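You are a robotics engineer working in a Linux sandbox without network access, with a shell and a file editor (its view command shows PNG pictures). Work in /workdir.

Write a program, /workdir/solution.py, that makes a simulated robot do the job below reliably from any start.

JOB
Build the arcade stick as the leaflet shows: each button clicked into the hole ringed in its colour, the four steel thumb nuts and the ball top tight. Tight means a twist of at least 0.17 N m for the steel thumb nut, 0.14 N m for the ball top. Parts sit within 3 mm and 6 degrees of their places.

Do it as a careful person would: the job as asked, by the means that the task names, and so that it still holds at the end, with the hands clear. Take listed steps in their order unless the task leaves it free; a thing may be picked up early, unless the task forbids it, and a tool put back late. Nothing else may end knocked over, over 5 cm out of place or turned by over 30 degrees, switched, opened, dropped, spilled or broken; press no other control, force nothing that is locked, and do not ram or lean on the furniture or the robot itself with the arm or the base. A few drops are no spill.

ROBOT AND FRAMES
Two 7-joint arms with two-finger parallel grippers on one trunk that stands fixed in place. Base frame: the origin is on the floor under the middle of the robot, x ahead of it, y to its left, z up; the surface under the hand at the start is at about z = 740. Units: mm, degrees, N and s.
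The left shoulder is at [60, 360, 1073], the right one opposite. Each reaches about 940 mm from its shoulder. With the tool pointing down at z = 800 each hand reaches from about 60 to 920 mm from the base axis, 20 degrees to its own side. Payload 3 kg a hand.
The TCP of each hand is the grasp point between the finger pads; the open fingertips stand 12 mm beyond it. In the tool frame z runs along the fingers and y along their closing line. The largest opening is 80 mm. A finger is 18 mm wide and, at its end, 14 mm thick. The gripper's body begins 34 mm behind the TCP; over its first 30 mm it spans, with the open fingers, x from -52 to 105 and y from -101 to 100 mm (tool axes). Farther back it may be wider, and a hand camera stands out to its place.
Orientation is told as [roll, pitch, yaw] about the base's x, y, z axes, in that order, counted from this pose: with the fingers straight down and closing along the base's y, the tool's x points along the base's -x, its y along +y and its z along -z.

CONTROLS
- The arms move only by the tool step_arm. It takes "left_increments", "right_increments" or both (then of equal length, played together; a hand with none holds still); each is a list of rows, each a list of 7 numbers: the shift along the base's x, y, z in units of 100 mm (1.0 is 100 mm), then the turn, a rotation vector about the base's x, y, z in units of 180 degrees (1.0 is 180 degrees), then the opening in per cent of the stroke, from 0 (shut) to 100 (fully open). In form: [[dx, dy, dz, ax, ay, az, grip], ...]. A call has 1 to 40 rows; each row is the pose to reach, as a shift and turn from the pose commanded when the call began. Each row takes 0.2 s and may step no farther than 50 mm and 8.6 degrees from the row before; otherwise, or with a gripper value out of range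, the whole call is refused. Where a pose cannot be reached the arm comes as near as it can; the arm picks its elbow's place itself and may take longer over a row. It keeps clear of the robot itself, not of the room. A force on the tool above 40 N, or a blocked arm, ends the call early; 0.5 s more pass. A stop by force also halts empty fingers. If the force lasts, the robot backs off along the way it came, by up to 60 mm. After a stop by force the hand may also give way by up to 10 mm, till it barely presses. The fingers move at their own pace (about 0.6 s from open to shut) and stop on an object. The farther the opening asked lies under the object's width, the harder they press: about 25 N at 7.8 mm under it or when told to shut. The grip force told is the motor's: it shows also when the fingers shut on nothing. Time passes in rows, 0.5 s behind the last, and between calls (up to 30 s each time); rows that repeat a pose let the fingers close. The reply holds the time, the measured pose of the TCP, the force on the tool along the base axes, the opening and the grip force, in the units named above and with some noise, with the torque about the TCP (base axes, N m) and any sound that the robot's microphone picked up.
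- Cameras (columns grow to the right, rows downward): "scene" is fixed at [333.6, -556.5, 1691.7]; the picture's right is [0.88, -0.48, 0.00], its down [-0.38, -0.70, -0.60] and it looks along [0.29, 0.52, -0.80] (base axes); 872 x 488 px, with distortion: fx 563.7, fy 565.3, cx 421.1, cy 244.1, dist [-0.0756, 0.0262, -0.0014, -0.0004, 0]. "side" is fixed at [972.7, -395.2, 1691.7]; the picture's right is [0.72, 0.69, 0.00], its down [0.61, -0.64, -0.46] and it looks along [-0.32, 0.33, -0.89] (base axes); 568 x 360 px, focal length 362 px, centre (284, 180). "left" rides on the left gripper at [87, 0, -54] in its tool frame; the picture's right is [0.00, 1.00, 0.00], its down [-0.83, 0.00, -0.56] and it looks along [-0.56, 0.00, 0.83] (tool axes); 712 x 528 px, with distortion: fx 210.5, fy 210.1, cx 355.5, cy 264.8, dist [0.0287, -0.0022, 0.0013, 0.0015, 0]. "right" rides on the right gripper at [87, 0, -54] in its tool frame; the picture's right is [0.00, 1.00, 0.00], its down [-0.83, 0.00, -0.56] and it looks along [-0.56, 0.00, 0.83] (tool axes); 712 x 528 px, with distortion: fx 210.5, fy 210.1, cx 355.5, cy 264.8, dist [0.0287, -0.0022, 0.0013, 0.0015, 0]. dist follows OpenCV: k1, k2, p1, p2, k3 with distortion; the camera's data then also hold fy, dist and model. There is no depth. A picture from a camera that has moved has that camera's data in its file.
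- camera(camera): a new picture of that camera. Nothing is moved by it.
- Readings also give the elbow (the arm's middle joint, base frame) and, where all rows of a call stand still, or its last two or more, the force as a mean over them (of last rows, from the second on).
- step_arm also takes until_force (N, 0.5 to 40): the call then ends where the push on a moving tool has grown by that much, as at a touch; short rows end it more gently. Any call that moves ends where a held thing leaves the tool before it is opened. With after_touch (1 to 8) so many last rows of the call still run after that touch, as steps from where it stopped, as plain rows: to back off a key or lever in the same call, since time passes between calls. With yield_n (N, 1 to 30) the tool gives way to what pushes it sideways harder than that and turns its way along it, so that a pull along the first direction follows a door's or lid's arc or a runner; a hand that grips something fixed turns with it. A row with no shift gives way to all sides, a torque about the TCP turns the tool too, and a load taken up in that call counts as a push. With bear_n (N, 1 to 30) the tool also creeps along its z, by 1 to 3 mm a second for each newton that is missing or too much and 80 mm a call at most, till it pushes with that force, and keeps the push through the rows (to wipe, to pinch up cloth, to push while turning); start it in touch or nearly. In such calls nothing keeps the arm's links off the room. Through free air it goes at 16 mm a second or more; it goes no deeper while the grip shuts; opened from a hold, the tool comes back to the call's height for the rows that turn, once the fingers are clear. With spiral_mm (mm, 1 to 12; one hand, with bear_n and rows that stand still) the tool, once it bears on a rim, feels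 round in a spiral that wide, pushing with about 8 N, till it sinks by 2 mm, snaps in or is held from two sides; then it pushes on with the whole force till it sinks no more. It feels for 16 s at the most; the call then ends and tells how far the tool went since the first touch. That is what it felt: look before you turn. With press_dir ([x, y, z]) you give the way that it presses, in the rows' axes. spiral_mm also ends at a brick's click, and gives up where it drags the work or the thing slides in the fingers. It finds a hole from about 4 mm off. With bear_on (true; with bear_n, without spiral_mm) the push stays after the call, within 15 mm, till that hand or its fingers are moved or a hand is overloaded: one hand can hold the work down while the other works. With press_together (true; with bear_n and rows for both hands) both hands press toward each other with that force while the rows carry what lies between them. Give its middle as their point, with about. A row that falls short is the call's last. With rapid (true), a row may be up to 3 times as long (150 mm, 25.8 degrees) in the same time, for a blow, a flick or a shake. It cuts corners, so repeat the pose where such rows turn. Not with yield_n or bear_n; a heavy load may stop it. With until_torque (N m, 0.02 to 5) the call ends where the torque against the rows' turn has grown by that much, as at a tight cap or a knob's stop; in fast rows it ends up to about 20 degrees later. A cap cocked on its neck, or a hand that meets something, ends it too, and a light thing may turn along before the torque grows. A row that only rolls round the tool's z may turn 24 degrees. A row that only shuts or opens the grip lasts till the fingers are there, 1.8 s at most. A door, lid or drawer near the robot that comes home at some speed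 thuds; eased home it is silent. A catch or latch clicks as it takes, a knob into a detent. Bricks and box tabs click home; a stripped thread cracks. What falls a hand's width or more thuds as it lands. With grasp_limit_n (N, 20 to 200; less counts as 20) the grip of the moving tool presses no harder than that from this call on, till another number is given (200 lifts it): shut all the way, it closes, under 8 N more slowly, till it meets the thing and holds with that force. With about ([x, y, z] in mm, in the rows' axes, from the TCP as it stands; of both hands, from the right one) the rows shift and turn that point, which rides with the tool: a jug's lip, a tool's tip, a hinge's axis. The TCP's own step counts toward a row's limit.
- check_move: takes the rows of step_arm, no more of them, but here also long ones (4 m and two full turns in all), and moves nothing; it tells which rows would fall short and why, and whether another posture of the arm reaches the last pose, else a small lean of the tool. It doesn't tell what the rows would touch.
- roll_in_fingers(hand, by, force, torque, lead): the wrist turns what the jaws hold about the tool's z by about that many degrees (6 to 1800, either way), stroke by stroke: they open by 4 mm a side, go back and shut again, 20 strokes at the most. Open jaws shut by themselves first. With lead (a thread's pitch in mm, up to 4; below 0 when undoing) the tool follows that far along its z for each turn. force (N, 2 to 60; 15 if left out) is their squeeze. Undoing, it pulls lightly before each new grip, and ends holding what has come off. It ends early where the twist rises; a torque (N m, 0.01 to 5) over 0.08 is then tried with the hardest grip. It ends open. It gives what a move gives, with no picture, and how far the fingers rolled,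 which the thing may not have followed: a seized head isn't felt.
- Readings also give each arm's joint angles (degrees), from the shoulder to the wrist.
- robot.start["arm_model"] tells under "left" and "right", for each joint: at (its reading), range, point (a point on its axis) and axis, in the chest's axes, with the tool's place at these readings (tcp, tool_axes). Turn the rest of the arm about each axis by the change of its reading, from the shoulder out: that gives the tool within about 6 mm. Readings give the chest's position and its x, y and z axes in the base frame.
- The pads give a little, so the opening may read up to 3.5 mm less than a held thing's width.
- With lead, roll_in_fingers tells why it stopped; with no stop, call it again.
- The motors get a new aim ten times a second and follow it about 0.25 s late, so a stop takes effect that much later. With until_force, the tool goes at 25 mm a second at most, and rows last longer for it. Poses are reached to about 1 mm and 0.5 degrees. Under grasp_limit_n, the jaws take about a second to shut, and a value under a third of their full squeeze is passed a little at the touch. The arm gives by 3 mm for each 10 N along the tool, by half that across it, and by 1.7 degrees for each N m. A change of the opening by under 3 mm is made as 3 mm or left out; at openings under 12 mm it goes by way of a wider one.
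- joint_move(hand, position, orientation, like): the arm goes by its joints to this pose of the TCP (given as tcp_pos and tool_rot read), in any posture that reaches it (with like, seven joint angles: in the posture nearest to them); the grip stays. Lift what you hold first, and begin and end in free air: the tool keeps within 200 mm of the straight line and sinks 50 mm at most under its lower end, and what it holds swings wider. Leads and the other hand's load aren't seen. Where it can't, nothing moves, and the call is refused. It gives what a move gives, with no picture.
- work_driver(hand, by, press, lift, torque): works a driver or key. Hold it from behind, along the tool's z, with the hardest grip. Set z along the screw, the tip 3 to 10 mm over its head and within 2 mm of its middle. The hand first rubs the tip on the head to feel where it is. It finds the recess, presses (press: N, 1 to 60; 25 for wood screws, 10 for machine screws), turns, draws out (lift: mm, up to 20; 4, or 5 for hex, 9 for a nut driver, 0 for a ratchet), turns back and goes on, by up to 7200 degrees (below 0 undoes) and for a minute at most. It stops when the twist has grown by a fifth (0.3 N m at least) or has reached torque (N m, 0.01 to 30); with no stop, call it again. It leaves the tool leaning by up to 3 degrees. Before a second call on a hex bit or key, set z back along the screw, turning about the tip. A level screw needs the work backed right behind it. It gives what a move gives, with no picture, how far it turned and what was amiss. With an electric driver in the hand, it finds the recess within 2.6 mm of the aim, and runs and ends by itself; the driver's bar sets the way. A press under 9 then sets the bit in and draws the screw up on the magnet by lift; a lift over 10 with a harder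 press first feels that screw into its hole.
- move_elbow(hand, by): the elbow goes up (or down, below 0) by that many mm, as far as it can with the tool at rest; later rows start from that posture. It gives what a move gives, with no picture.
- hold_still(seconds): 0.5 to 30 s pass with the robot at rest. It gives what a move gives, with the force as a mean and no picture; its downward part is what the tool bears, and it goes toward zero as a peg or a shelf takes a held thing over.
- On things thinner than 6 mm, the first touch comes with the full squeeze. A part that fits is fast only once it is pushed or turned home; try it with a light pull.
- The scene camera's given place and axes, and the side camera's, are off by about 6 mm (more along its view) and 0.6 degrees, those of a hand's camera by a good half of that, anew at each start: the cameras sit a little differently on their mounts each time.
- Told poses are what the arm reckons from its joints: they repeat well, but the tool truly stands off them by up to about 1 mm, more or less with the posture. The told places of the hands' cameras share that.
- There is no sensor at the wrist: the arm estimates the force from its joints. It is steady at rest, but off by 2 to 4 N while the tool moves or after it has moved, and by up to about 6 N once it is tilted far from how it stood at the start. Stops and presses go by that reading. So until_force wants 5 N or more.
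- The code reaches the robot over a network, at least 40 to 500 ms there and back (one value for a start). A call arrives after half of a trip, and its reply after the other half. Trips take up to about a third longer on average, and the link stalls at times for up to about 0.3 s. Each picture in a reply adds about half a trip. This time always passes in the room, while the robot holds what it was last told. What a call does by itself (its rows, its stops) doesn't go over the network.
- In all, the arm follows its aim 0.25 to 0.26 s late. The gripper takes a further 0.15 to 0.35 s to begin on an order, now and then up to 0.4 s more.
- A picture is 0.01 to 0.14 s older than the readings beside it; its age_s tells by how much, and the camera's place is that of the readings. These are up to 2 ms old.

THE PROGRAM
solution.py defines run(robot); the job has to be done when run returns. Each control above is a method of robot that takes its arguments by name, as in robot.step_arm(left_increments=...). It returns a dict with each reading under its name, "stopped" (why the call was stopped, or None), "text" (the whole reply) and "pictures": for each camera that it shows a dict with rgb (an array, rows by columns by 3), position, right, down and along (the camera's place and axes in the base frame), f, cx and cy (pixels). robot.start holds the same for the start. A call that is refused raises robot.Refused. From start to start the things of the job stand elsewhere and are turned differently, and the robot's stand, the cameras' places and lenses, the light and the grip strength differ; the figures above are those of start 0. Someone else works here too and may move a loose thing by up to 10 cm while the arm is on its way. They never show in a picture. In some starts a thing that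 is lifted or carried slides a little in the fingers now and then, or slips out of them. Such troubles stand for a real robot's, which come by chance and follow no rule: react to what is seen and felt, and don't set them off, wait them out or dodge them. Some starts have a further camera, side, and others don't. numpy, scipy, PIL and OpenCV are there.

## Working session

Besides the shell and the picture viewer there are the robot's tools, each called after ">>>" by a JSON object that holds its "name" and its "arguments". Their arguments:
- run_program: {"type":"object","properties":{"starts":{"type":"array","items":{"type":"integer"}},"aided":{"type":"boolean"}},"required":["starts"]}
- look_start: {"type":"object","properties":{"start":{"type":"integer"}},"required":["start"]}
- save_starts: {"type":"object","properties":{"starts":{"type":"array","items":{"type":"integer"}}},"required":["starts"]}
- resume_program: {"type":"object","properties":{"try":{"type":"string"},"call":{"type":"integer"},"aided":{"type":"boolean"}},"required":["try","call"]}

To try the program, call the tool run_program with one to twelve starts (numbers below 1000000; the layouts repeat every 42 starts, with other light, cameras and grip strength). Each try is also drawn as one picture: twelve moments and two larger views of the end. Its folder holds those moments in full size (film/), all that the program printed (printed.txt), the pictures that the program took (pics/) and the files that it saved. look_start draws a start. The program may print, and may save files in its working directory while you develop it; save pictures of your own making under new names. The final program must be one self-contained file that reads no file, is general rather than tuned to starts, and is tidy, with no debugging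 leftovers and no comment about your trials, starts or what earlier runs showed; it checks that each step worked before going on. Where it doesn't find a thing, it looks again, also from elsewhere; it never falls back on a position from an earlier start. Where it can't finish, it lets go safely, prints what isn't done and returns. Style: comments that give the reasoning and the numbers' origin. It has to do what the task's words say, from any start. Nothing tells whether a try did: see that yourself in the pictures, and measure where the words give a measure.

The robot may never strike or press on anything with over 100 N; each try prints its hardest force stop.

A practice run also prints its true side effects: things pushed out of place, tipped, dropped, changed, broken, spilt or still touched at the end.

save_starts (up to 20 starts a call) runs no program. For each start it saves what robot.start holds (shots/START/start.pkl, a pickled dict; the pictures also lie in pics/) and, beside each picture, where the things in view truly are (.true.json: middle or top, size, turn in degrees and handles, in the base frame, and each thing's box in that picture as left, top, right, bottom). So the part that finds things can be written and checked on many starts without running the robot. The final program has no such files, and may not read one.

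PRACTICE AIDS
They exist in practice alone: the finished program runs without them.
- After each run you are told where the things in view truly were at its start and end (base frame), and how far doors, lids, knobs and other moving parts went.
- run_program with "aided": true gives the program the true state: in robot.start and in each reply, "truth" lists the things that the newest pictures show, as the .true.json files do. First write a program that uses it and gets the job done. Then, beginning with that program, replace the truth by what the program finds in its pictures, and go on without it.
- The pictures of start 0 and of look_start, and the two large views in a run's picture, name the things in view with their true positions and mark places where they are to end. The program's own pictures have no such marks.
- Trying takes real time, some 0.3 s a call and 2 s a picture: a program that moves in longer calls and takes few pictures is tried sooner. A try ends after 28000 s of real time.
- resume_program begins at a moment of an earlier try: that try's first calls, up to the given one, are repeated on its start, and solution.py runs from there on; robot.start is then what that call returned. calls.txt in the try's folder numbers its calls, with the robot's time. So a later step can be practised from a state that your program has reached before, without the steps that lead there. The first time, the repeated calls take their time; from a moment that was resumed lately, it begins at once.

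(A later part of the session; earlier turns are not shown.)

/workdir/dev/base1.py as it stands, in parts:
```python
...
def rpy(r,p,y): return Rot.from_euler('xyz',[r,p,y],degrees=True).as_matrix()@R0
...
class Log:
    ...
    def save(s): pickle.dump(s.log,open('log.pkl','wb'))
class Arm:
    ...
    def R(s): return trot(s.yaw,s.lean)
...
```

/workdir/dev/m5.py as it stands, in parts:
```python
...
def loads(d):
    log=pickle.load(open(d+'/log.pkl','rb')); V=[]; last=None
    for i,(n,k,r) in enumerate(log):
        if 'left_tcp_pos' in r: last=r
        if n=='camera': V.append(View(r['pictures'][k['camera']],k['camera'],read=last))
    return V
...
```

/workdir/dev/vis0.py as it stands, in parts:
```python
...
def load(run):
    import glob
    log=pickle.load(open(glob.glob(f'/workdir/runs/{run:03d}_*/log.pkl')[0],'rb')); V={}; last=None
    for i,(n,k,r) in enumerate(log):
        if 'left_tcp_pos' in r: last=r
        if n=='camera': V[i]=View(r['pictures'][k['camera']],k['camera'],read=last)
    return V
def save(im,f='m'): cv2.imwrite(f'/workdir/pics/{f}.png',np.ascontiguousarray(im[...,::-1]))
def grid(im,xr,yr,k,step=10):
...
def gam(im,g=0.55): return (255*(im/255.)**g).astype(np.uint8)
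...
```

View /workdir/pics/m.png

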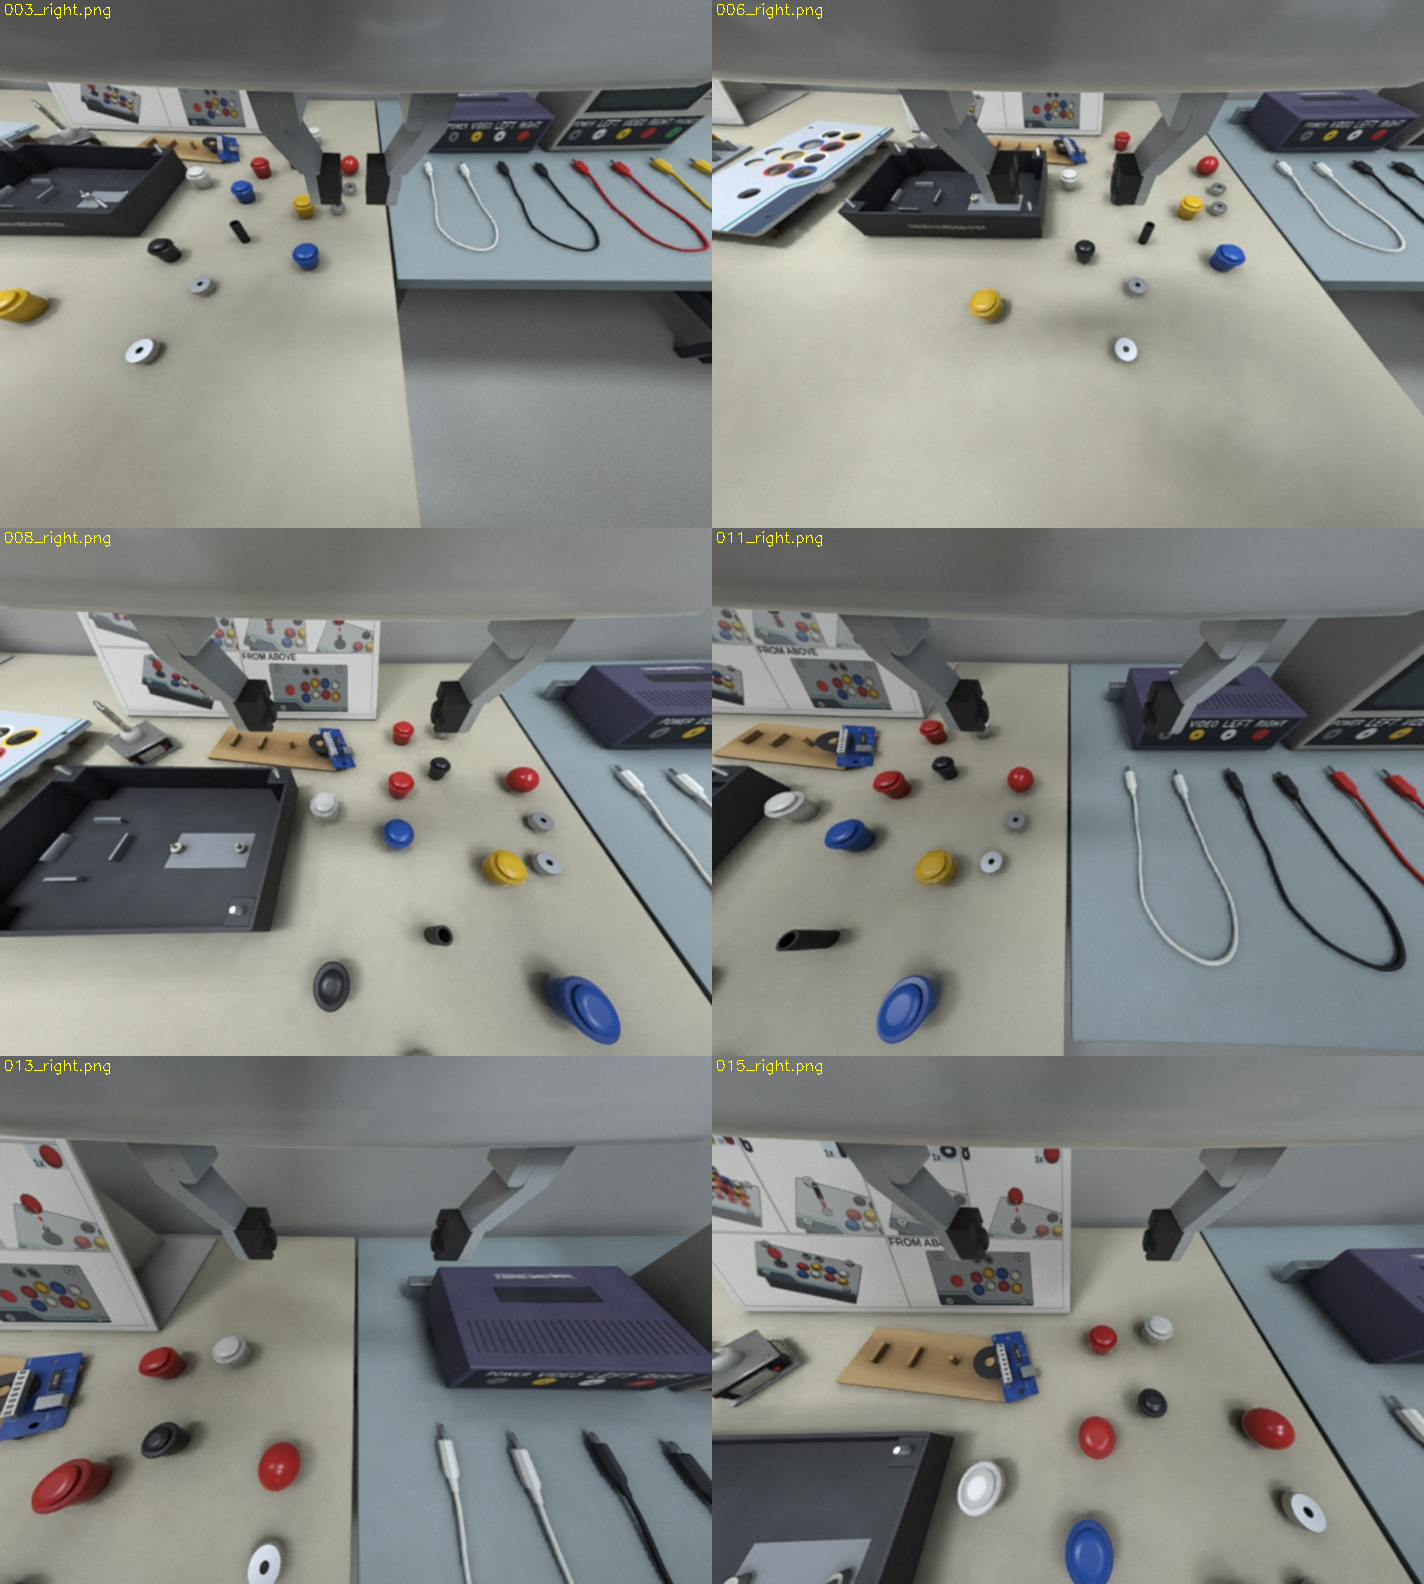

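```bash
cd /workdir && cat runs/025_start4/pics/008_right.json; echo; cat runs/025_start5/pics/008_right.json; echo; cat dev/grip.txt | head -50 | tr '\n' ';'; cat > /tmp/a.py <<'E'
import sys; sys.path.insert(0,'/workdir/dev')
from m5 import *
np.set_printoptions(precision=3,suppress=True)
for s in (4,5,7,41):
    V=loads(f'/workdir/runs/025_start{s}')
    for v in (V[0],V[1],V[3],V[7],V[12],V[16]):
        h=v.name; R=rpy(*v.read[h+'_tool_rot']); p=np.array(v.read[h+'_tcp_pos'])
        print(s,h,(v.p0-p)@R, Rot.from_matrix(R.T@v.R0).as_euler('zxy',degrees=True), v.read[h+'_grip_width'], v.read[h+'_tcp_pos'], v.f, v.rgb.shape)
E
python3 /tmp/a.py
```

```text
{"position": [513.0, -100.7, 973.0], "right": [-0.004, 1.0, -0.0002], "down": [0.8273, 0.0034, 0.5617], "along": [0.5617, 0.0022, -0.8274], "f": 210.5, "cx": 355.5, "cy": 264.8, "fy": 210.1, "dist": [0.0287, -0.0022, 0.0013, 0.0015, 0], "model": "radial", "age_s": 0.126}
{"position": [513.1, -100.9, 973.5], "right": [-0.0028, 1.0, 0.0034], "down": [0.8273, 0.0004, 0.5618], "along": [0.5618, 0.0044, -0.8273], "f": 210.5, "cx": 355.5, "cy": 264.8, "fy": 210.1, "dist": [0.0287, -0.0022, 0.0013, 0.0015, 0], "model": "radial", "age_s": 0.032}
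1788 1801 [(19.1, 19.3), (18.7, 18.8), (18.8, 18.9)];1788 1801 [(17.1, 17.0), (17.3, 17.2), (16.5, 17.0)];1788 1801 [(33.9, 34.3), (33.6, 34.3), (34.3, 35.1)];1788 1802 [(17.7, 18.1), (18.3, 17.9), (18.1, 18.1)];1805 1818 [(23.5, 26.3), (23.8, 25.3), (23.5, 25.7)];1805 1818 [(17.2, 17.2), (17.2, 17.3), (17.1, 17.6)];4 right [ 86.314  -0.355 -53.702] [ 89.924  -0.075 -34.07 ] 11.8 [399.8, -330.4, 919.4] [210.5 210.1] (528, 712, 3)
4 right [ 85.808  -0.235 -53.049] [ 89.974  -0.126 -34.059] 45.8 [399.5, -60.4, 919.9] [210.5 210.1] (528, 712, 3)
4 right [ 86.008  -0.199 -53.45 ] [ 89.966  -0.024 -34.07 ] 78.8 [600.3, -379.3, 920.2] [210.5 210.1] (528, 712, 3)
4 right [ 85.7    -0.314 -53.401] [ 90.019  -0.036 -34.105] 45.8 [620.0, 20.0, 870.4] [210.5 210.1] (528, 712, 3)
4 left [ 86.808   0.09  -53.352] [ 89.938  -0.078 -34.087] 79.0 [720.4, 129.0, 920.3] [210.5 210.1] (528, 712, 3)
4 left [ 86.793  -0.107 -53.249] [ 89.886   0.034 -34.192] 46.0 [619.7, 298.8, 870.1] [210.5 210.1] (528, 712, 3)
5 right [ 87.2     0.045 -53.3  ] [ 89.994  -0.114 -34.208] 12.2 [400.1, -330.4, 919.9] [210.5 210.1] (528, 712, 3)
5 right [ 86.793  -0.042 -53.349] [ 90.117  -0.228 -34.309] 46.2 [399.7, -60.3, 920.0] [210.5 210.1] (528, 712, 3)
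5 right [ 87.202  -0.015 -53.501] [ 89.99    0.086 -34.221] 79.2 [599.9, -380.4, 920.0] [210.5 210.1] (528, 712, 3)
5 right [ 86.893  -0.141 -53.248] [ 90.204  -0.003 -34.3  ] 46.2 [620.1, 19.7, 870.0] [210.5 210.1] (528, 712, 3)
5 left [ 86.782  -0.2   -53.646] [ 90.016  -0.114 -34.367] 79.0 [720.0, 130.4, 919.3] [210.5 210.1] (528, 712, 3)
5 left [ 85.899  -0.486 -53.299] [ 89.91   -0.199 -34.083] 46.0 [620.0, 300.1, 869.7] [210.5 210.1] (528, 712, 3)
7 right [ 86.881  -0.333 -53.345] [ 89.98   -0.111 -34.204] 12.0 [400.0, -329.9, 919.4] [210.5 210.1] (528, 712, 3)
7 right [ 87.     -0.507 -53.201] [ 89.988   0.027 -34.183] 46.0 [400.1, -60.9, 919.4] [210.5 210.1] (528, 712, 3)
7 right [ 86.9    -0.307 -53.401] [ 89.978   0.021 -34.18 ] 79.0 [599.8, -379.2, 920.2] [210.5 210.1] (528, 712, 3)
7 right [ 87.007  -0.186 -53.252] [ 90.026  -0.02  -34.219] 46.0 [620.0, 19.8, 869.9] [210.5 210.1] (528, 712, 3)
7 left [ 86.607   0.138 -53.451] [ 89.998  -0.009 -34.245] 79.5 [720.5, 129.8, 920.2] [210.5 210.1] (528, 712, 3)
7 left [ 86.486  -0.143 -53.098] [ 89.903  -0.042 -34.245] 46.5 [620.8, 299.6, 870.5] [210.5 210.1] (528, 712, 3)
41 right [ 86.621  -0.208 -53.955] [ 90.032   0.099 -34.102] 11.7 [399.7, -329.9, 920.1] [210.5 210.1] (528, 712, 3)
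41 right [ 87.108  -0.155 -53.352] [ 89.98   -0.001 -34.227] 45.7 [399.8, -60.7, 919.8] [210.5 210.1] (528, 712, 3)
41 right [ 86.107  -0.162 -53.651] [ 89.931   0.066 -34.261] 78.9 [598.6, -380.1, 920.2] [210.5 210.1] (528, 712, 3)
41 right [ 86.705  -0.653 -53.301] [ 90.098   0.027 -34.229] 45.7 [620.3, 19.4, 870.4] [210.5 210.1] (528, 712, 3)
41 left [ 86.907  -0.252 -53.152] [ 90.002   0.035 -34.284] 78.9 [720.2, 129.8, 920.3] [210.5 210.1] (528, 712, 3)
41 left [ 86.4    -0.093 -53.2  ] [ 89.88   -0.133 -34.245] 45.7 [620.0, 300.2, 869.9] [210.5 210.1] (528, 712, 3)
```

```bash
cd /workdir && cat > /tmp/b.py <<'E'
import sys; sys.path.insert(0,'/workdir/dev')
from m5 import *
V=loads('/workdir/runs/025_start4')
ims=[]
for v in (V[0],V[1],V[2]):
    im=gam(v.rgb[::-1,::-1][70:220,110:370],0.6)
    ims.append(cv2.resize(im,None,fx=4,fy=4,interpolation=cv2.INTER_CUBIC))
save(np.vstack([ims[0],ims[2]]))
E
python3 /tmp/b.py
```

```text
(no output)
```

View /workdir/pics/m.png

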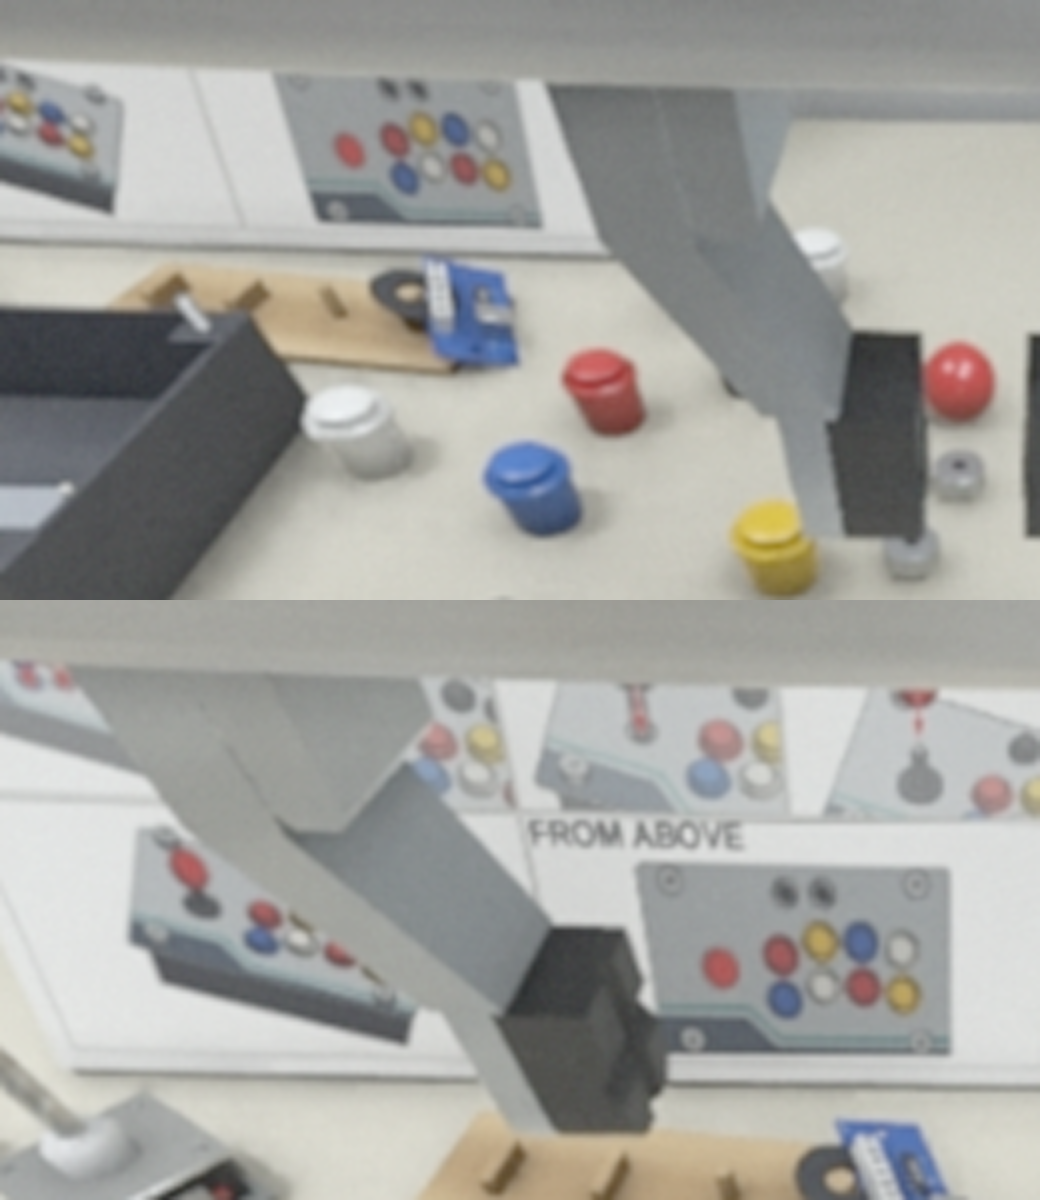

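```bash
mkdir -p /workdir/dev/src && cd /workdir/dev && cat > src/a_geometry.py <<'E'
"""Builds the arcade stick in the leaflet's order, with the two hand cameras as its eyes.

Every part is a small solid model that is fitted to the edges in the pictures. A grasp is
chosen by reach and by clearance from all known things; the held part and its place are then
measured in one picture, and the part is set in by touch. Units: mm, degrees, N, N m.
"""
import itertools
import math

import cv2
import numpy as np
from scipy.spatial.transform import Rotation

TABLE_Z = 740.0
UP = np.array([0.0, 0.0, 1.0])


# ---------------------------------------------------------------- poses (4 x 4 matrices)

def shift(x, y, z):
    pose = np.eye(4)
    pose[:3, 3] = x, y, z
    return pose


def turn(x, y, z):
    """The pose that turns by this rotation vector."""
    pose = np.eye(4)
    pose[:3, :3] = cv2.Rodrigues(np.radians([float(x), float(y), float(z)]))[0]
    return pose


def upright(x, y, z, yaw=0.0):
    return shift(x, y, z) @ turn(0, 0, yaw)


def inverse(pose):
    return np.linalg.inv(pose)


def carry(pose, points):
    return np.asarray(points, float) @ pose[:3, :3].T + pose[:3, 3]


def yaw_of(pose):
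    return math.degrees(math.atan2(pose[1, 0] - pose[0, 1], pose[0, 0] + pose[1, 1]))


def tilt_of(pose):
    return math.degrees(math.acos(np.clip(pose[2, 2], -1, 1)))


def rotvec_of(pose):
    return Rotation.from_matrix(pose[:3, :3]).as_rotvec(degrees=True)


def wrap(angle, period=360.0):
    return (angle + period / 2) % period - period / 2


def gap(a, b):
    """The level distance between two poses."""
    return float(np.linalg.norm(a[:2, 3] - b[:2, 3]))


def unit(vectors):
    return vectors / np.maximum(np.linalg.norm(vectors, axis=-1, keepdims=True), 1e-9)


# ---------------------------------------------------------------- solid models
# A curve is a pair of arrays: points on it, and its directions there.

def circle(x, y, z, radius):
    angles = np.linspace(0, 2 * np.pi, int(np.clip(2.6 * radius, 12, 36)), endpoint=False)
    cos, sin = np.cos(angles), np.sin(angles)
    return (np.stack([x + radius * cos, y + radius * sin, z + 0 * cos], 1),
            np.stack([-sin, cos, 0 * cos], 1))


def line(start, end):
    start, end = np.array(start, float), np.array(end, float)
    count = int(np.clip(1.2 * math.sqrt(np.linalg.norm(end - start)), 1, 20))
    share = np.linspace(0.05, 0.95, 2 * count + 1)[1::2, None]
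    return start + share * (end - start), np.tile(unit(end - start), (count, 1))


def join(curves):
    return tuple(np.concatenate(arrays) for arrays in zip(*curves))


def rectangle(x0, x1, y0, y1, z):
    corners = [(x0, y0, z), (x1, y0, z), (x1, y1, z), (x0, y1, z)]
    return join(line(corners[k - 1], corners[k]) for k in range(4))


def span(low, high, step):
    return np.linspace(low, high, int(math.ceil((high - low) / step)) + 1)


def grid(*axes):
    return np.stack(np.meshgrid(*axes, indexing="ij"), -1).reshape(-1, len(axes))


def slab(start, way, low, high):
    """The stretch of the rays start + t * way that lies between low and high."""
    way = np.where(np.abs(way) < 1e-9, 1e-9, way)
    first, second = (low - start) / way, (high - start) / way
    return np.minimum(first, second), np.maximum(first, second)


class Box:
    def __init__(self, x0, x1, y0, y1, z0, z1):
        self.low = np.array([min(x0, x1), min(y0, y1), min(z0, z1)], float)
        self.high = np.array([max(x0, x1), max(y0, y1), max(z0, z1)], float)
        self.corners = grid(*zip(self.low, self.high))

    def edges(self, eye):
        return join(line(a, b) for a, b in itertools.combinations(self.corners, 2)
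                    if np.count_nonzero(a != b) == 1)

    def hides(self, points, eye, grow):
        enter, leave = slab(points, eye - points, self.low - grow, self.high + grow)
        return np.maximum(enter.max(1), 0) < np.minimum(leave.min(1), 1)

    def filling(self, step):
        return grid(*(span(low, high, step) for low, high in zip(self.low, self.high)))

    def distance(self, points):
        beyond = np.maximum(self.low - points, points - self.high)
        return np.linalg.norm(np.maximum(beyond, 0), axis=1) + np.minimum(beyond.max(1), 0)


class Cylinder:
    def __init__(self, radius, z0, z1, x=0.0, y=0.0):
        self.radius, self.z0, self.z1, self.axis = radius, z0, z1, np.array([x, y], float)

    def edges(self, eye):
        curves = [circle(*self.axis, z, self.radius) for z in (self.z0, self.z1)]
        way = eye[:2] - self.axis
        if np.linalg.norm(way) > 1.2 * self.radius:
            aside = math.acos(self.radius / np.linalg.norm(way))
            for angle in math.atan2(way[1], way[0]) + np.array([-aside, aside]):
                x, y = self.axis + self.radius * np.array([math.cos(angle), math.sin(angle)])
                curves.append(line((x, y, self.z0), (x, y, self.z1)))
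        return join(curves)

    def hides(self, points, eye, grow):
        way, off = eye - points, points[:, :2] - self.axis
        enter, leave = slab(points[:, 2], way[:, 2], self.z0 - grow, self.z1 + grow)
        enter, leave = np.maximum(enter, 0), np.minimum(leave, 1)
        nearest = -(off * way[:, :2]).sum(1) / np.maximum((way[:, :2] ** 2).sum(1), 1e-9)
        miss = np.linalg.norm(off + np.clip(nearest, enter, leave)[:, None] * way[:, :2], axis=1)
        return (enter < leave) & (miss < self.radius + grow)

    def filling(self, step):
        rings = [circle(*self.axis, z, radius)[0] for z in span(self.z0, self.z1, step)
                 for radius in span(0, self.radius, step)[1:]]
        return np.concatenate(rings)


class Sphere:
    def __init__(self, radius, z):
        self.radius, self.middle = radius, np.array([0.0, 0.0, z])

    def edges(self, eye):
        way = eye - self.middle
        along, share = unit(way), self.radius / np.linalg.norm(way)
        across = unit(np.cross(along, [1.0, 0.0, 0.0] if abs(along[0]) < 0.7 else [0.0, 1.0, 0.0]))
        axes = np.array([across, np.cross(along, across), along])
        points, ways = circle(0, 0, self.radius * share, self.radius * math.sqrt(1 - share ** 2))
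        return self.middle + points @ axes, ways @ axes

    def hides(self, points, eye, grow):
        way, off = eye - points, points - self.middle
        nearest = np.clip(-(off * way).sum(1) / (way ** 2).sum(1), 0, 1)
        return np.linalg.norm(off + nearest[:, None] * way, axis=1) < self.radius + grow

    def filling(self, step):
        heights = span(-self.radius, self.radius, step)
        return np.concatenate([circle(0, 0, self.middle[2] + z, math.sqrt(self.radius ** 2 - z ** 2))[0]
                               for z in heights])


class Shape:
    """Solids, which hide things and are kept clear of, and curves that show on them."""

    def __init__(self, solids, marks=(), solids_show=True):
        self.solids, self.marks, self.solids_show = list(solids), list(marks), solids_show

    def hides(self, points, eye, grow):
        hidden = np.zeros(len(points), bool)
        for solid in self.solids:
            hidden |= solid.hides(points, eye, grow)
        return hidden

    def outline(self, eye):
        """The curves that an eye at this point of the shape's own frame sees."""
        curves = self.marks + [solid.edges(eye) for solid in self.solids if self.solids_show]
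        points, ways = join(curves)
        seen = ~self.hides(points, eye, -0.15)
        return points[seen], ways[seen]

    def filling(self, step):
        return np.concatenate([solid.filling(step) for solid in self.solids])
E
cat > /tmp/a.py <<'E'
import pickle,numpy as np,sys
sys.path.insert(0,'/workdir/dev')
from base1 import *
np.set_printoptions(precision=3,suppress=True)
for s in (0,1,2,3,4,5,84):
    r=pickle.load(open(f'/workdir/shots/{s}/start.pkl','rb'))
    for h in ('left','right'):
        pic=r['pictures'][h]; R=rpy(*r[h+'_tool_rot']); p=np.array(r[h+'_tcp_pos']); C=np.array([pic['right'],pic['down'],pic['along']]).T
        print(s,h,(pic['position']-p)@R,Rot.from_matrix(R.T@C).as_euler('zxy',degrees=True),pic['f'],pic['cx'],p,r[h+'_tool_rot'])
print([k for k in r if k!='pictures'])
print(r['chest position'] if 'chest position' in r else None, r['arm_model']['left'])
E
python3 /tmp/a.py
```

```text
0 left [ 86.9   0.2 -53. ] [ 90.066   0.031 -34.175] 210.5 355.5 [ 554.   226.3 1013.6] [0.0, 0.0, 0.0]
0 right [ 86.701  -0.449 -53.5  ] [ 90.087   0.032 -34.133] 210.5 355.5 [ 474.8 -228.  1036.1] [0.0, 0.0, 0.1]
1 left [ 86.7     0.051 -53.2  ] [ 89.955  -0.04  -34.319] 210.5 355.5 [ 505.8  247.8 1021.7] [0.0, 0.0, 0.1]
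1 right [ 86.395  -0.549 -53.549] [ 89.939  -0.048 -34.341] 210.5 355.5 [ 557.6 -156.3 1039.6] [0.0, 0.1, 0.1]
2 left [ 86.493  -0.2   -53.249] [ 89.958   0.012 -34.272] 210.5 355.5 [ 506.3  201.1 1043.2] [0.0, 0.1, 0.0]
2 right [ 86.199   0.45  -53.4  ] [ 89.995   0.023 -34.27 ] 210.5 355.5 [ 569.7 -143.  1076.3] [0.0, 0.0, 0.1]
3 left [ 86.5   0.  -53.4] [ 90.     -0.025 -34.221] 210.5 355.5 [579.3 259.  996.8] [0.0, 0.0, 0.0]
3 right [ 87.001  -0.448 -53.   ] [ 90.075   0.047 -34.311] 210.5 355.5 [ 586.6 -242.1 1096.1] [0.0, 0.0, 0.1]
4 left [ 86.7    -0.149 -52.9  ] [ 89.974  -0.021 -34.092] 210.5 355.5 [ 635.2  201.6 1090.4] [0.0, 0.0, 0.1]
4 right [ 86.    -0.05 -53.4 ] [ 89.977  -0.011 -34.133] 210.5 355.5 [ 543.3 -275.2  998.1] [0.0, 0.0, 0.1]
5 left [ 86.7   0.2 -53.4] [ 90.039  -0.057 -34.283] 210.5 355.5 [ 525.4  164.6 1003.4] [0.0, 0.0, 0.0]
5 right [ 87.     -0.048 -53.2  ] [ 90.058  -0.087 -34.291] 210.5 355.5 [ 504.8 -215.6 1086.8] [0.0, 0.0, 0.1]
84 left [ 86.7    -0.051 -52.9  ] [ 89.932  -0.029 -34.151] 210.5 355.5 [ 578.9  244.  1020.4] [0.0, 0.0, -0.1]
84 right [ 86.2    0.25 -53.7 ] [ 90.036   0.001 -34.11 ] 210.5 355.5 [ 616.4 -330.7 1000.6] [0.0, 0.0, 0.1]
['stopped', 'text', 'time_s', 'left_tcp_pos', 'left_tool_rot', 'left_contact_force', 'left_moment', 'left_grip_width', 'left_finger_force', 'left_joint angles', 'left_elbow', 'right_tcp_pos', 'right_tool_rot', 'right_contact_force', 'right_moment', 'right_grip_width', 'right_finger_force', 'right_joint angles', 'right_elbow', 'chest position', 'chest axes', 'arm_model']
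[0.0, 0.0, 1072.8] {'at': [7.67, 0.53, 4.97, 125.79, -0.04, 53.66, 12.58], 'range': [[-164.0, 164.0], [-99.0, 99.0], [-164.0, 164.0], [6.0, 174.0], [-164.0, 164.0], [-33.0, 179.0], [-209.0, 119.0]], 'point': [[60.0, 360.0, 0.0], [60.0, 360.0, 0.0], [62.9, 359.6, 316.0], [143.4, 341.6, 315.2], [493.0, 263.0, 154.2], [493.0, 263.0, 154.2], [578.9, 243.7, 47.3]], 'axis': [[0.0, 0.0, -1.0], [0.1335, 0.9911, 0.0], [-0.0093, 0.0012, -1.0], [0.2188, 0.9758, -0.0008], [-0.7861, 0.1768, 0.5923], [0.2192, 0.9757, -0.0002], [-0.0002, 0.0002, 1.0]], 'slides': [False, False, False, False, False, False, False], 'tcp': [578.9, 243.7, -52.7], 'tool_axes': [[-1.0, 0.0014, -0.0002], [0.0014, 1.0, -0.0002], [0.0002, -0.0002, -1.0]]}
```

```bash
cd /workdir/dev && cat > src/b_models.py <<'E'


# ---------------------------------------------------------------- the parts
# Sizes measured on the kit. Each frame has its origin under the part's middle, z up.

STUDS = [(x, y) for x in (-112, 112) for y in (-67, 67)]
LEVER_HOLE = (-76, -4)
BIG_HOLES = [(-18, 8), (-18, -30), (20, 20), (20, -18), (58, 20), (58, -18), (96, 14), (96, -24)]
SMALL_HOLES = [(-8, 58), (26, 58)]
RIM_Z = 46.0          # top of the case's walls, on which the panel lies
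PANEL_TOP = 4.0
STUD_TOP = 58.5
SHAFT_TOP = 81.0      # tip of the lever's thread over its own foot


def case_shape():
    walls = [Box(-125, 125, side * 77, side * 80, 0, RIM_Z) for side in (-1, 1)]
    walls += [Box(side * 122, side * 125, -80, 80, 0, RIM_Z) for side in (-1, 1)]
    posts = [Box(x / 112 * 102, x / 112 * 122, y / 67 * 57, y / 67 * 77, 0, RIM_Z) for x, y in STUDS]
    studs = [Cylinder(3, RIM_Z, STUD_TOP, x, y) for x, y in STUDS]
    marks = [rectangle(-125, 125, -80, 80, RIM_Z), rectangle(4, 86, -24, 14, 6.2)]
    marks += [circle(x, -5, 14, 5) for x in (12, 78)]           # the board's standoffs
    x, y = LEVER_HOLE
    for out in (-33.1, -30.7, 30.7, 33.1):                      # the ribs round the lever's foot
        marks += [line((x + out, y - 12, 16), (x + out, y + 12, 16)),
                  line((x - 12, y + out, 16), (x + 12, y + out, 16))]
    return Shape(walls + posts + studs + [Box(-122, 122, -77, 77, 0, 6)], marks, solids_show=False)


def panel_shape():
    marks = [circle(x, y, PANEL_TOP, 18) for x, y in BIG_HOLES]     # the coloured rings
    marks += [circle(x, y, PANEL_TOP, 11.8) for x, y in SMALL_HOLES + [LEVER_HOLE]]
    marks += [circle(x, y, PANEL_TOP, 3.5) for x, y in STUDS]
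    marks.append(rectangle(-142, 142, -80, 80, PANEL_TOP))
    return Shape([Box(-142, 142, -80, 80, 0, PANEL_TOP)], marks, solids_show=False)


def button_shape(body, flange, plunger):
    return Shape([Cylinder(body, 0, 21.5), Cylinder(flange, 21.5, 24.7), Cylinder(plunger, 24.7, 30)])


SHAPES = {
    "case": case_shape(),
    "panel": panel_shape(),
    "board": Shape([Box(-40, 40, -18, 18, 0, 1.7), Box(10, 22, 1, 17, 1.7, 11.7), Box(-22, 22, -16, -9, 1.7, 10.7)],
                   [rectangle(-40, 40, -18, 18, 1.7), circle(-33, 0, 1.7, 1.9), circle(33, 0, 1.7, 2.9)],
                   solids_show=False),
    "lever": Shape([Box(-28, 28, -28, 28, 0, 25.5), Cylinder(10.5, 25.5, 36), Cylinder(4.5, 36, 73),
                    Cylinder(3, 73, SHAFT_TOP)]),
    "nut": Shape([Cylinder(8, 0, 3.5), Cylinder(11, 3.5, 12.7)], [circle(0, 0, 12.7, 2.8)]),
    "button": button_shape(14.5, 16.5, 12),
    "small button": button_shape(11.5, 13.5, 9.5),
    "sleeve": Shape([Cylinder(6.75, 0, 35)], [circle(0, 0, 35, 4.8)]),
    "washer": Shape([Cylinder(19, 0, 2)], [circle(0, 0, 2, 7.3)]),
    "ball": Shape([Sphere(17.5, 16)]),
}
E
cat > src/c_vision.py <<'E'


# ---------------------------------------------------------------- pictures

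def camera_pose(picture):
    pose = shift(*picture["position"])
    pose[:3, :3] = Rotation.from_matrix(np.array([picture[k] for k in ("right", "down", "along")]).T).as_matrix()
    return pose


class View:
    """One picture of a hand's camera, with the tool's pose and opening at that moment."""

    def __init__(self, picture, tool, mount, opening):
        self.rgb, self.tool, self.opening = np.ascontiguousarray(picture["rgb"]), tool, opening
        self.focus = np.array([picture["f"], picture.get("fy", picture["f"])], float)
        self.centre = np.array([picture["cx"], picture["cy"]], float)
        self.lens = np.array(picture.get("dist", np.zeros(5)), float)
        self.image = cv2.GaussianBlur(self.rgb.astype(np.float32), (0, 0), 0.6)
        self.fingers = finger_shape(opening)
        self.mount_at(mount)

    def mount_at(self, mount):
        self.camera = self.tool @ mount
        self.eye = self.camera[:3, 3]

    def project(self, points):
        local = (points - self.eye) @ self.camera[:3, :3]
        depth = np.maximum(local[..., 2], 1e-3)
        x, y = local[..., 0] / depth, local[..., 1] / depth
        k1, k2, p1, p2 = self.lens[:4]
        square = np.minimum(x * x + y * y, 9)       # beyond the picture the lens's model folds back
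        radial = 1 + k1 * square + k2 * square ** 2
        return self.centre + self.focus * np.stack([x * radial + 2 * p1 * x * y + p2 * (square + 2 * x * x),
                                                    y * radial + 2 * p2 * x * y + p1 * (square + 2 * y * y)], -1)

    def inside(self, pixels, border):
        height, width = self.rgb.shape[:2]
        return ((pixels[..., 0] > border) & (pixels[..., 0] < width - 1 - border)
                & (pixels[..., 1] > border) & (pixels[..., 1] < height - 1 - border))

    def sees(self, points, others=(), grow=1.0):
        """Which points lie in the picture, hidden neither by the gripper nor by the other parts."""
        seen = self.inside(self.project(points), 6)
        for shape, pose in [(self.fingers, self.tool)] + [(part.shape, part.pose) for part in others]:
            back = inverse(pose)
            seen &= ~shape.hides(carry(back, points), carry(back, self.eye), grow if shape is self.fingers else -0.3)
        return seen

    def sample(self, pixels, image=None):
        image = self.image if image is None else image
        flat = pixels.reshape(len(pixels), -1, 2).astype(np.float32)
        values = cv2.remap(image, flat, None, cv2.INTER_LINEAR, borderMode=cv2.BORDER_REPLICATE)
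        return values.reshape(pixels.shape[:-1] + image.shape[2:])

    def normals(self, points, ways):
        """The pixels of a curve, and the directions across it in the picture."""
        pixels = self.project(points)
        along = unit(self.project(points + 0.05 * ways) - pixels)
        return pixels, np.stack([along[:, 1], -along[:, 0]], 1)

    def edge_offsets(self, pixels, normals, reach):
        """How far across the curve the clearest edge lies (pixels), and its contrast."""
        steps = np.arange(-reach - 0.75, reach + 0.76, 0.25)
        across = pixels[:, None] + steps[None, :, None] * normals[:, None]
        along = 0.8 * np.stack([-normals[:, 1], normals[:, 0]], 1)[:, None]
        profile = (self.sample(across - along) + self.sample(across) + self.sample(across + along)) / 3
        contrast, steps = np.linalg.norm(profile[:, 4:] - profile[:, :-4], axis=2), steps[2:-2]
        before, middle, after = contrast[:, :-2], contrast[:, 1:-1], contrast[:, 2:]
        # Of two edges the nearer one wins, unless the farther is much the clearer.
        merit = np.where((middle >= before) & (middle > after), middle, 0) / (1 + (steps[1:-1] / reach) ** 2)
        pick = np.arange(len(pixels)), merit.argmax(1)
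        bend = np.minimum(before[pick] - 2 * middle[pick] + after[pick], -1e-6)
        offsets = steps[1:-1][pick[1]] + 0.125 * (before[pick] - after[pick]) / bend
        return offsets, np.where(merit[pick] > 0, middle[pick], 0)


def visible_outline(shape, pose, view, others=(), grow=1.0):
    points, ways = shape.outline(carry(inverse(pose), view.eye))
    points, ways = carry(pose, points), ways @ pose[:3, :3].T
    seen = view.sees(points, others, grow)
    return points[seen], ways[seen]


EDGE_CONTRAST = 5.0     # grey levels a pixel; the grain stays under half of it


def fit(shape, pose, views, spread, reach=4.0, others=(), grow=1.0):
    """Moves a model onto the edges in the views; gives its pose and the share of edges found.

    spread: how far it may be off in x, y, z and about x, y, z (base axes). reach: in pixels.
    """
    spread = np.maximum(np.array(spread, float), 1e-4) * [1, 1, 1, *[math.pi / 180] * 3]
    moved, found = np.zeros(6), 0.0
    for width in np.geomspace(reach, 1.5, 6):
        slopes, offsets, weights = [], [], []
        for view in views:
            model = shape(view) if callable(shape) else shape
            points, ways = visible_outline(model, pose, view, others, grow)
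            if len(points) == 0:
                continue
            pixels, normals = view.normals(points, ways)
            offset, contrast = view.edge_offsets(pixels, normals, width)
            per_mm = np.stack([((view.project(points + 0.1 * axis) - pixels) * normals).sum(1) / 0.1
                               for axis in np.eye(3)], 1)
            slopes.append(np.hstack([per_mm, np.cross(points - pose[:3, 3], per_mm)]))
            offsets.append(offset)
            weights.append(np.where(contrast > EDGE_CONTRAST, contrast / (contrast + 15), 0))
        if not slopes:
            return pose, 0.0
        slopes, offsets, weights = map(np.concatenate, (slopes, offsets, weights))
        step, scale = np.zeros(6), max(0.35, width / 4)
        for _ in range(8):      # least squares, with Cauchy's weights against wrong edges
            trust = weights / (1 + ((offsets - slopes @ step) / scale) ** 2) / (2 * scale) ** 2
            step = np.linalg.solve(slopes.T @ (trust[:, None] * slopes) + np.diag(spread ** -2),
                                   slopes.T @ (trust * offsets) - moved / spread ** 2)
        moved += step
        pose = shift(*pose[:3, 3] + step[:3]) @ turn(*np.degrees(step[3:])) @ shift(*-pose[:3, 3]) @ pose
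        found = float(np.mean((weights > 0) & (np.abs(offsets - slopes @ step) < 0.8)))
    return pose, found
E
cat > /tmp/fs.py <<'E'
def finger_shape(opening):
    solids=[Box(-60,33,-102,102,-120,-35)]
    for s in (-1,1):
        h=opening/2
        solids+=[Box(-9,9,s*h,s*(h+14),-5,12)]+[Box(-11,11,s*(h+a),s*(h+b),z0,z1) for a,b,z0,z1 in ((3,19,-12,-5),(6,24,-19,-12),(9,28,-35,-19))]
    return Shape(solids)
E
cat > lib.py <<'E'
"""dev helper: executes the source modules in one namespace"""
import glob,pickle,sys,time,json
for _f in sorted(glob.glob('/workdir/dev/src/*.py')): exec(compile(open(_f).read(),_f,'exec'))
if 'finger_shape' not in globals(): exec(open('/tmp/fs.py').read())
np.set_printoptions(precision=2,suppress=True,linewidth=200)
def told_tool(r,h):
    T=shift(*r[h+'_tcp_pos']); T[:3,:3]=Rotation.from_euler('xyz',r[h+'_tool_rot'],degrees=True).as_matrix()@np.diag([-1.,1,-1]); return T
def loadviews(d,by='tool'):
    log=pickle.load(open(d+'/log.pkl','rb')); V=[]; st=log[0][2]
    M={h:inverse(told_tool(st,h))@camera_pose(st['pictures'][h]) for h in ('left','right')}
    for i,(n,k,r) in enumerate(log):
        if 'left_tcp_pos' in r: last=r
        if n=='camera':
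            h=k['camera']; pic=r['pictures'][h]
            v=View(pic,told_tool(last,h) if by=='tool' else camera_pose(pic)@inverse(M[h]),M[h],last[h+'_grip_width']); v.hand=h; v.pic=pic; v.call=i; V.append(v)
    return V,M
def save(im,f='m'): cv2.imwrite(f'/workdir/pics/{f}.png',np.ascontiguousarray(im[...,::-1]))
def draw(v,P,k=3,pad=15,col=(0,255,255),g=0.7,box=None,r=0.8):
    uv=v.project(P)
    x0,y0,x1,y1=box or (max(0,int(uv[:,0].min())-pad),max(0,int(uv[:,1].min())-pad),min(712,int(uv[:,0].max())+pad),min(528,int(uv[:,1].max())+pad))
    im=cv2.resize((255*(v.rgb[y0:y1,x0:x1]/255.)**g).astype(np.uint8),None,fx=k,fy=k,interpolation=cv2.INTER_CUBIC)
    for u in uv-(x0,y0): cv2.circle(im,tuple(int(a) for a in np.clip((u*k+(k-1)/2)*16,-1e5,1e5)),int(16*r),col,-1,cv2.LINE_AA,4)
    return np.ascontiguousarray(im[::-1,::-1])
def tile(ims,W=1400):
    rows=[[]];x=0
    for im in ims:
        im=im[:,:W]
        if x+im.shape[1]>W: rows.append([]);x=0
        rows[-1].append(im);x+=im.shape[1]+2
    out=[]
    for r in rows:
        H=max(i.shape[0] for i in r); o=np.zeros((H+2,W,3),np.uint8);x=0
        for i in r: o[:i.shape[0],x:x+i.shape[1]]=i; x+=i.shape[1]+2
        out.append(o)
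    return np.vstack(out)
def label(im,t):
    im=np.ascontiguousarray(im); cv2.putText(im,str(t),(2,12),0,0.42,(0,0,0),3); cv2.putText(im,str(t),(2,12),0,0.42,(255,255,0),1); return im
def truth(s):
    out={}
    for f in sorted(glob.glob(f'/workdir/shots/{s%42}/pics/*.true.json')):
        for t in json.load(open(f))['things']: out[(t['name'],tuple(t['centre']))]=t
    return list(out.values())
def pp(T): return f'({T[0,3]:.1f},{T[1,3]:.1f},{T[2,3]:.1f}) yaw {yaw_of(T):.1f} tilt {tilt_of(T):.1f}'
E
cat > /tmp/c.py <<'E'
import sys; sys.path.insert(0,'/workdir/dev')
from lib import *
ims=[]
for s in (4,5,7,9,10,12,13,41):
    V,M=loadviews(f'/workdir/runs/025_start{s}')
    v=V[2]; g=grid(np.arange(900,400,-2.),np.arange(400,-300,-2.),[786.]).reshape(250,350,3)
    ims.append(label(V[1].sample(V[1].project(g)).astype(np.uint8),s))
save(tile(ims,1410))
E
python3 /tmp/c.py
```

```text
(no output)
```

View /workdir/pics/m.png

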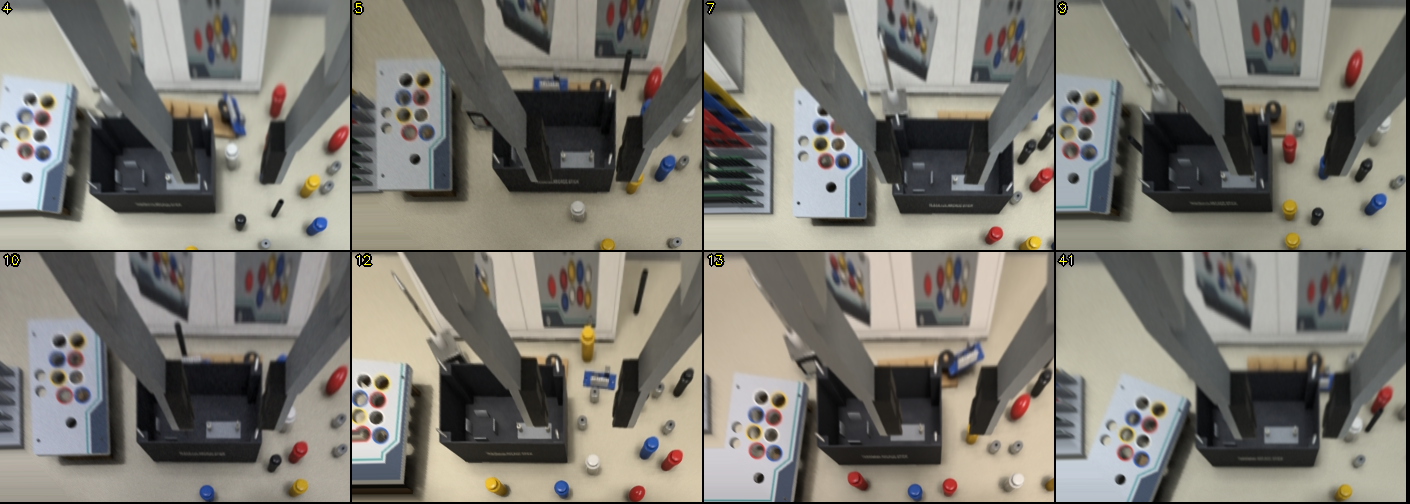

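```bash
cd /workdir/dev && cat > /tmp/c.py <<'E'
import sys; sys.path.insert(0,'/workdir/dev')
from lib import *
for s in (4,5,7,9,10,12,13,41):
    V,M=loadviews(f'/workdir/runs/025_start{s}')
    out=[]
    for v in [V[i] for i in (0,1,2,3,4,6,10,11,13)]:
        g=grid(np.arange(330,800,6.),np.arange(-330,200,6.) if v.hand=='right' else np.arange(-100,450,6.),[740.]); g=g[v.sees(g)&(np.linalg.norm(g-v.eye,axis=1)<400)]
        c=v.sample(v.project(g)); l=np.log(c+1); a=l[:,0]-l[:,1]; b=l[:,2]-l[:,1]
        ok=c[:,1]>80; H,ea,eb=np.histogram2d(a[ok],b[ok],[np.arange(-.2,.3,.01),np.arange(-.5,.1,.01)]); H=cv2.GaussianBlur(H,(0,0),1); i,j=np.unravel_index(H.argmax(),H.shape)
        m=ok&(abs(a-ea[i]-.005)<.03)&(abs(b-eb[j]-.005)<.03)
        out.append(f'{np.median(a[m]):.2f},{np.median(b[m]):.2f},{np.percentile(c[m,1],10):.0f}-{np.percentile(c[m,1],90):.0f}')
    print(s,' | '.join(out))
    print('   gripper',[tuple(np.round(np.log(v.image[490:520,300:400].mean((0,1))/v.image[490:520,300:400,1].mean())[[0,2]],2).tolist()) for v in (V[0],V[3],V[10])])
E
python3 /tmp/c.py
```

```text
4 0.00,-0.08,155-181 | 0.00,-0.08,155-199 | 0.00,-0.08,147-192 | 0.01,-0.09,124-154 | 0.01,-0.09,123-159 | 0.00,-0.09,137-179 | 0.01,-0.10,111-166 | 0.01,-0.10,107-179 | -0.05,0.05,100-183
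   gripper [(-0.019999999552965164, 0.0), (-0.019999999552965164, -0.009999999776482582), (-0.009999999776482582, -0.029999999329447746)]
5 0.04,-0.16,121-146 | 0.04,-0.15,128-160 | 0.04,-0.14,118-156 | 0.05,-0.15,111-172 | 0.05,-0.15,104-158 | 0.04,-0.15,129-157 | 0.04,-0.15,152-193 | 0.04,-0.15,124-179 | 0.04,-0.16,108-162
   gripper [(0.019999999552965164, -0.05000000074505806), (0.019999999552965164, -0.05999999865889549), (0.019999999552965164, -0.05999999865889549)]
7 0.01,-0.10,149-193 | 0.01,-0.10,159-202 | 0.01,-0.10,140-189 | 0.01,-0.10,142-224 | 0.01,-0.10,126-189 | 0.01,-0.10,154-215 | 0.05,-0.09,137-208 | 0.05,-0.09,133-208 | -0.01,0.05,93-200
   gripper [(-0.019999999552965164, 0.019999999552965164), (-0.009999999776482582, -0.009999999776482582), (0.019999999552965164, -0.009999999776482582)]
9 0.01,-0.12,118-144 | 0.01,-0.11,129-171 | 0.01,-0.11,120-161 | 0.01,-0.12,121-161 | 0.01,-0.12,111-152 | 0.01,-0.11,123-154 | -0.01,-0.07,192-254 | -0.01,-0.07,184-246 | -0.07,0.07,85-234
   gripper [(-0.019999999552965164, -0.03999999910593033), (-0.029999999329447746, -0.029999999329447746), (-0.029999999329447746, -0.009999999776482582)]
10 0.03,-0.07,118-151 | 0.03,-0.07,125-160 | 0.03,-0.07,114-150 | 0.03,-0.07,110-156 | 0.03,-0.07,112-143 | 0.03,-0.06,136-166 | 0.04,-0.07,136-189 | 0.04,-0.07,112-183 | 0.04,-0.07,110-183
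   gripper [(0.009999999776482582, 0.03999999910593033), (0.009999999776482582, 0.029999999329447746), (0.019999999552965164, 0.009999999776482582)]
12 0.06,-0.15,163-188 | 0.06,-0.15,149-194 | 0.06,-0.16,143-182 | 0.06,-0.15,135-165 | 0.06,-0.16,136-169 | 0.06,-0.16,135-190 | 0.05,-0.16,119-178 | 0.05,-0.15,138-201 | 0.05,-0.16,97-172
   gripper [(0.05000000074505806, -0.07999999821186066), (0.05000000074505806, -0.07999999821186066), (0.03999999910593033, -0.09000000357627869)]
13 0.07,-0.14,141-182 | 0.08,-0.14,140-194 | 0.08,-0.14,134-186 | 0.07,-0.14,121-176 | 0.08,-0.14,123-160 | 0.07,-0.13,136-180 | 0.04,-0.10,140-187 | 0.03,-0.09,148-218 | 0.04,-0.10,115-175
   gripper [(0.05999999865889549, -0.05999999865889549), (0.05999999865889549, -0.05999999865889549), (0.019999999552965164, -0.029999999329447746)]
41 0.01,-0.10,139-168 | 0.01,-0.10,134-181 | 0.01,-0.10,134-181 | 0.01,-0.10,117-159 | 0.01,-0.11,118-151 | 0.01,-0.10,136-180 | 0.04,-0.14,122-188 | 0.04,-0.14,108-189 | 0.04,-0.15,113-177
   gripper [(-0.019999999552965164, -0.009999999776482582), (-0.009999999776482582, -0.019999999552965164), (0.019999999552965164, -0.05999999865889549)]
```

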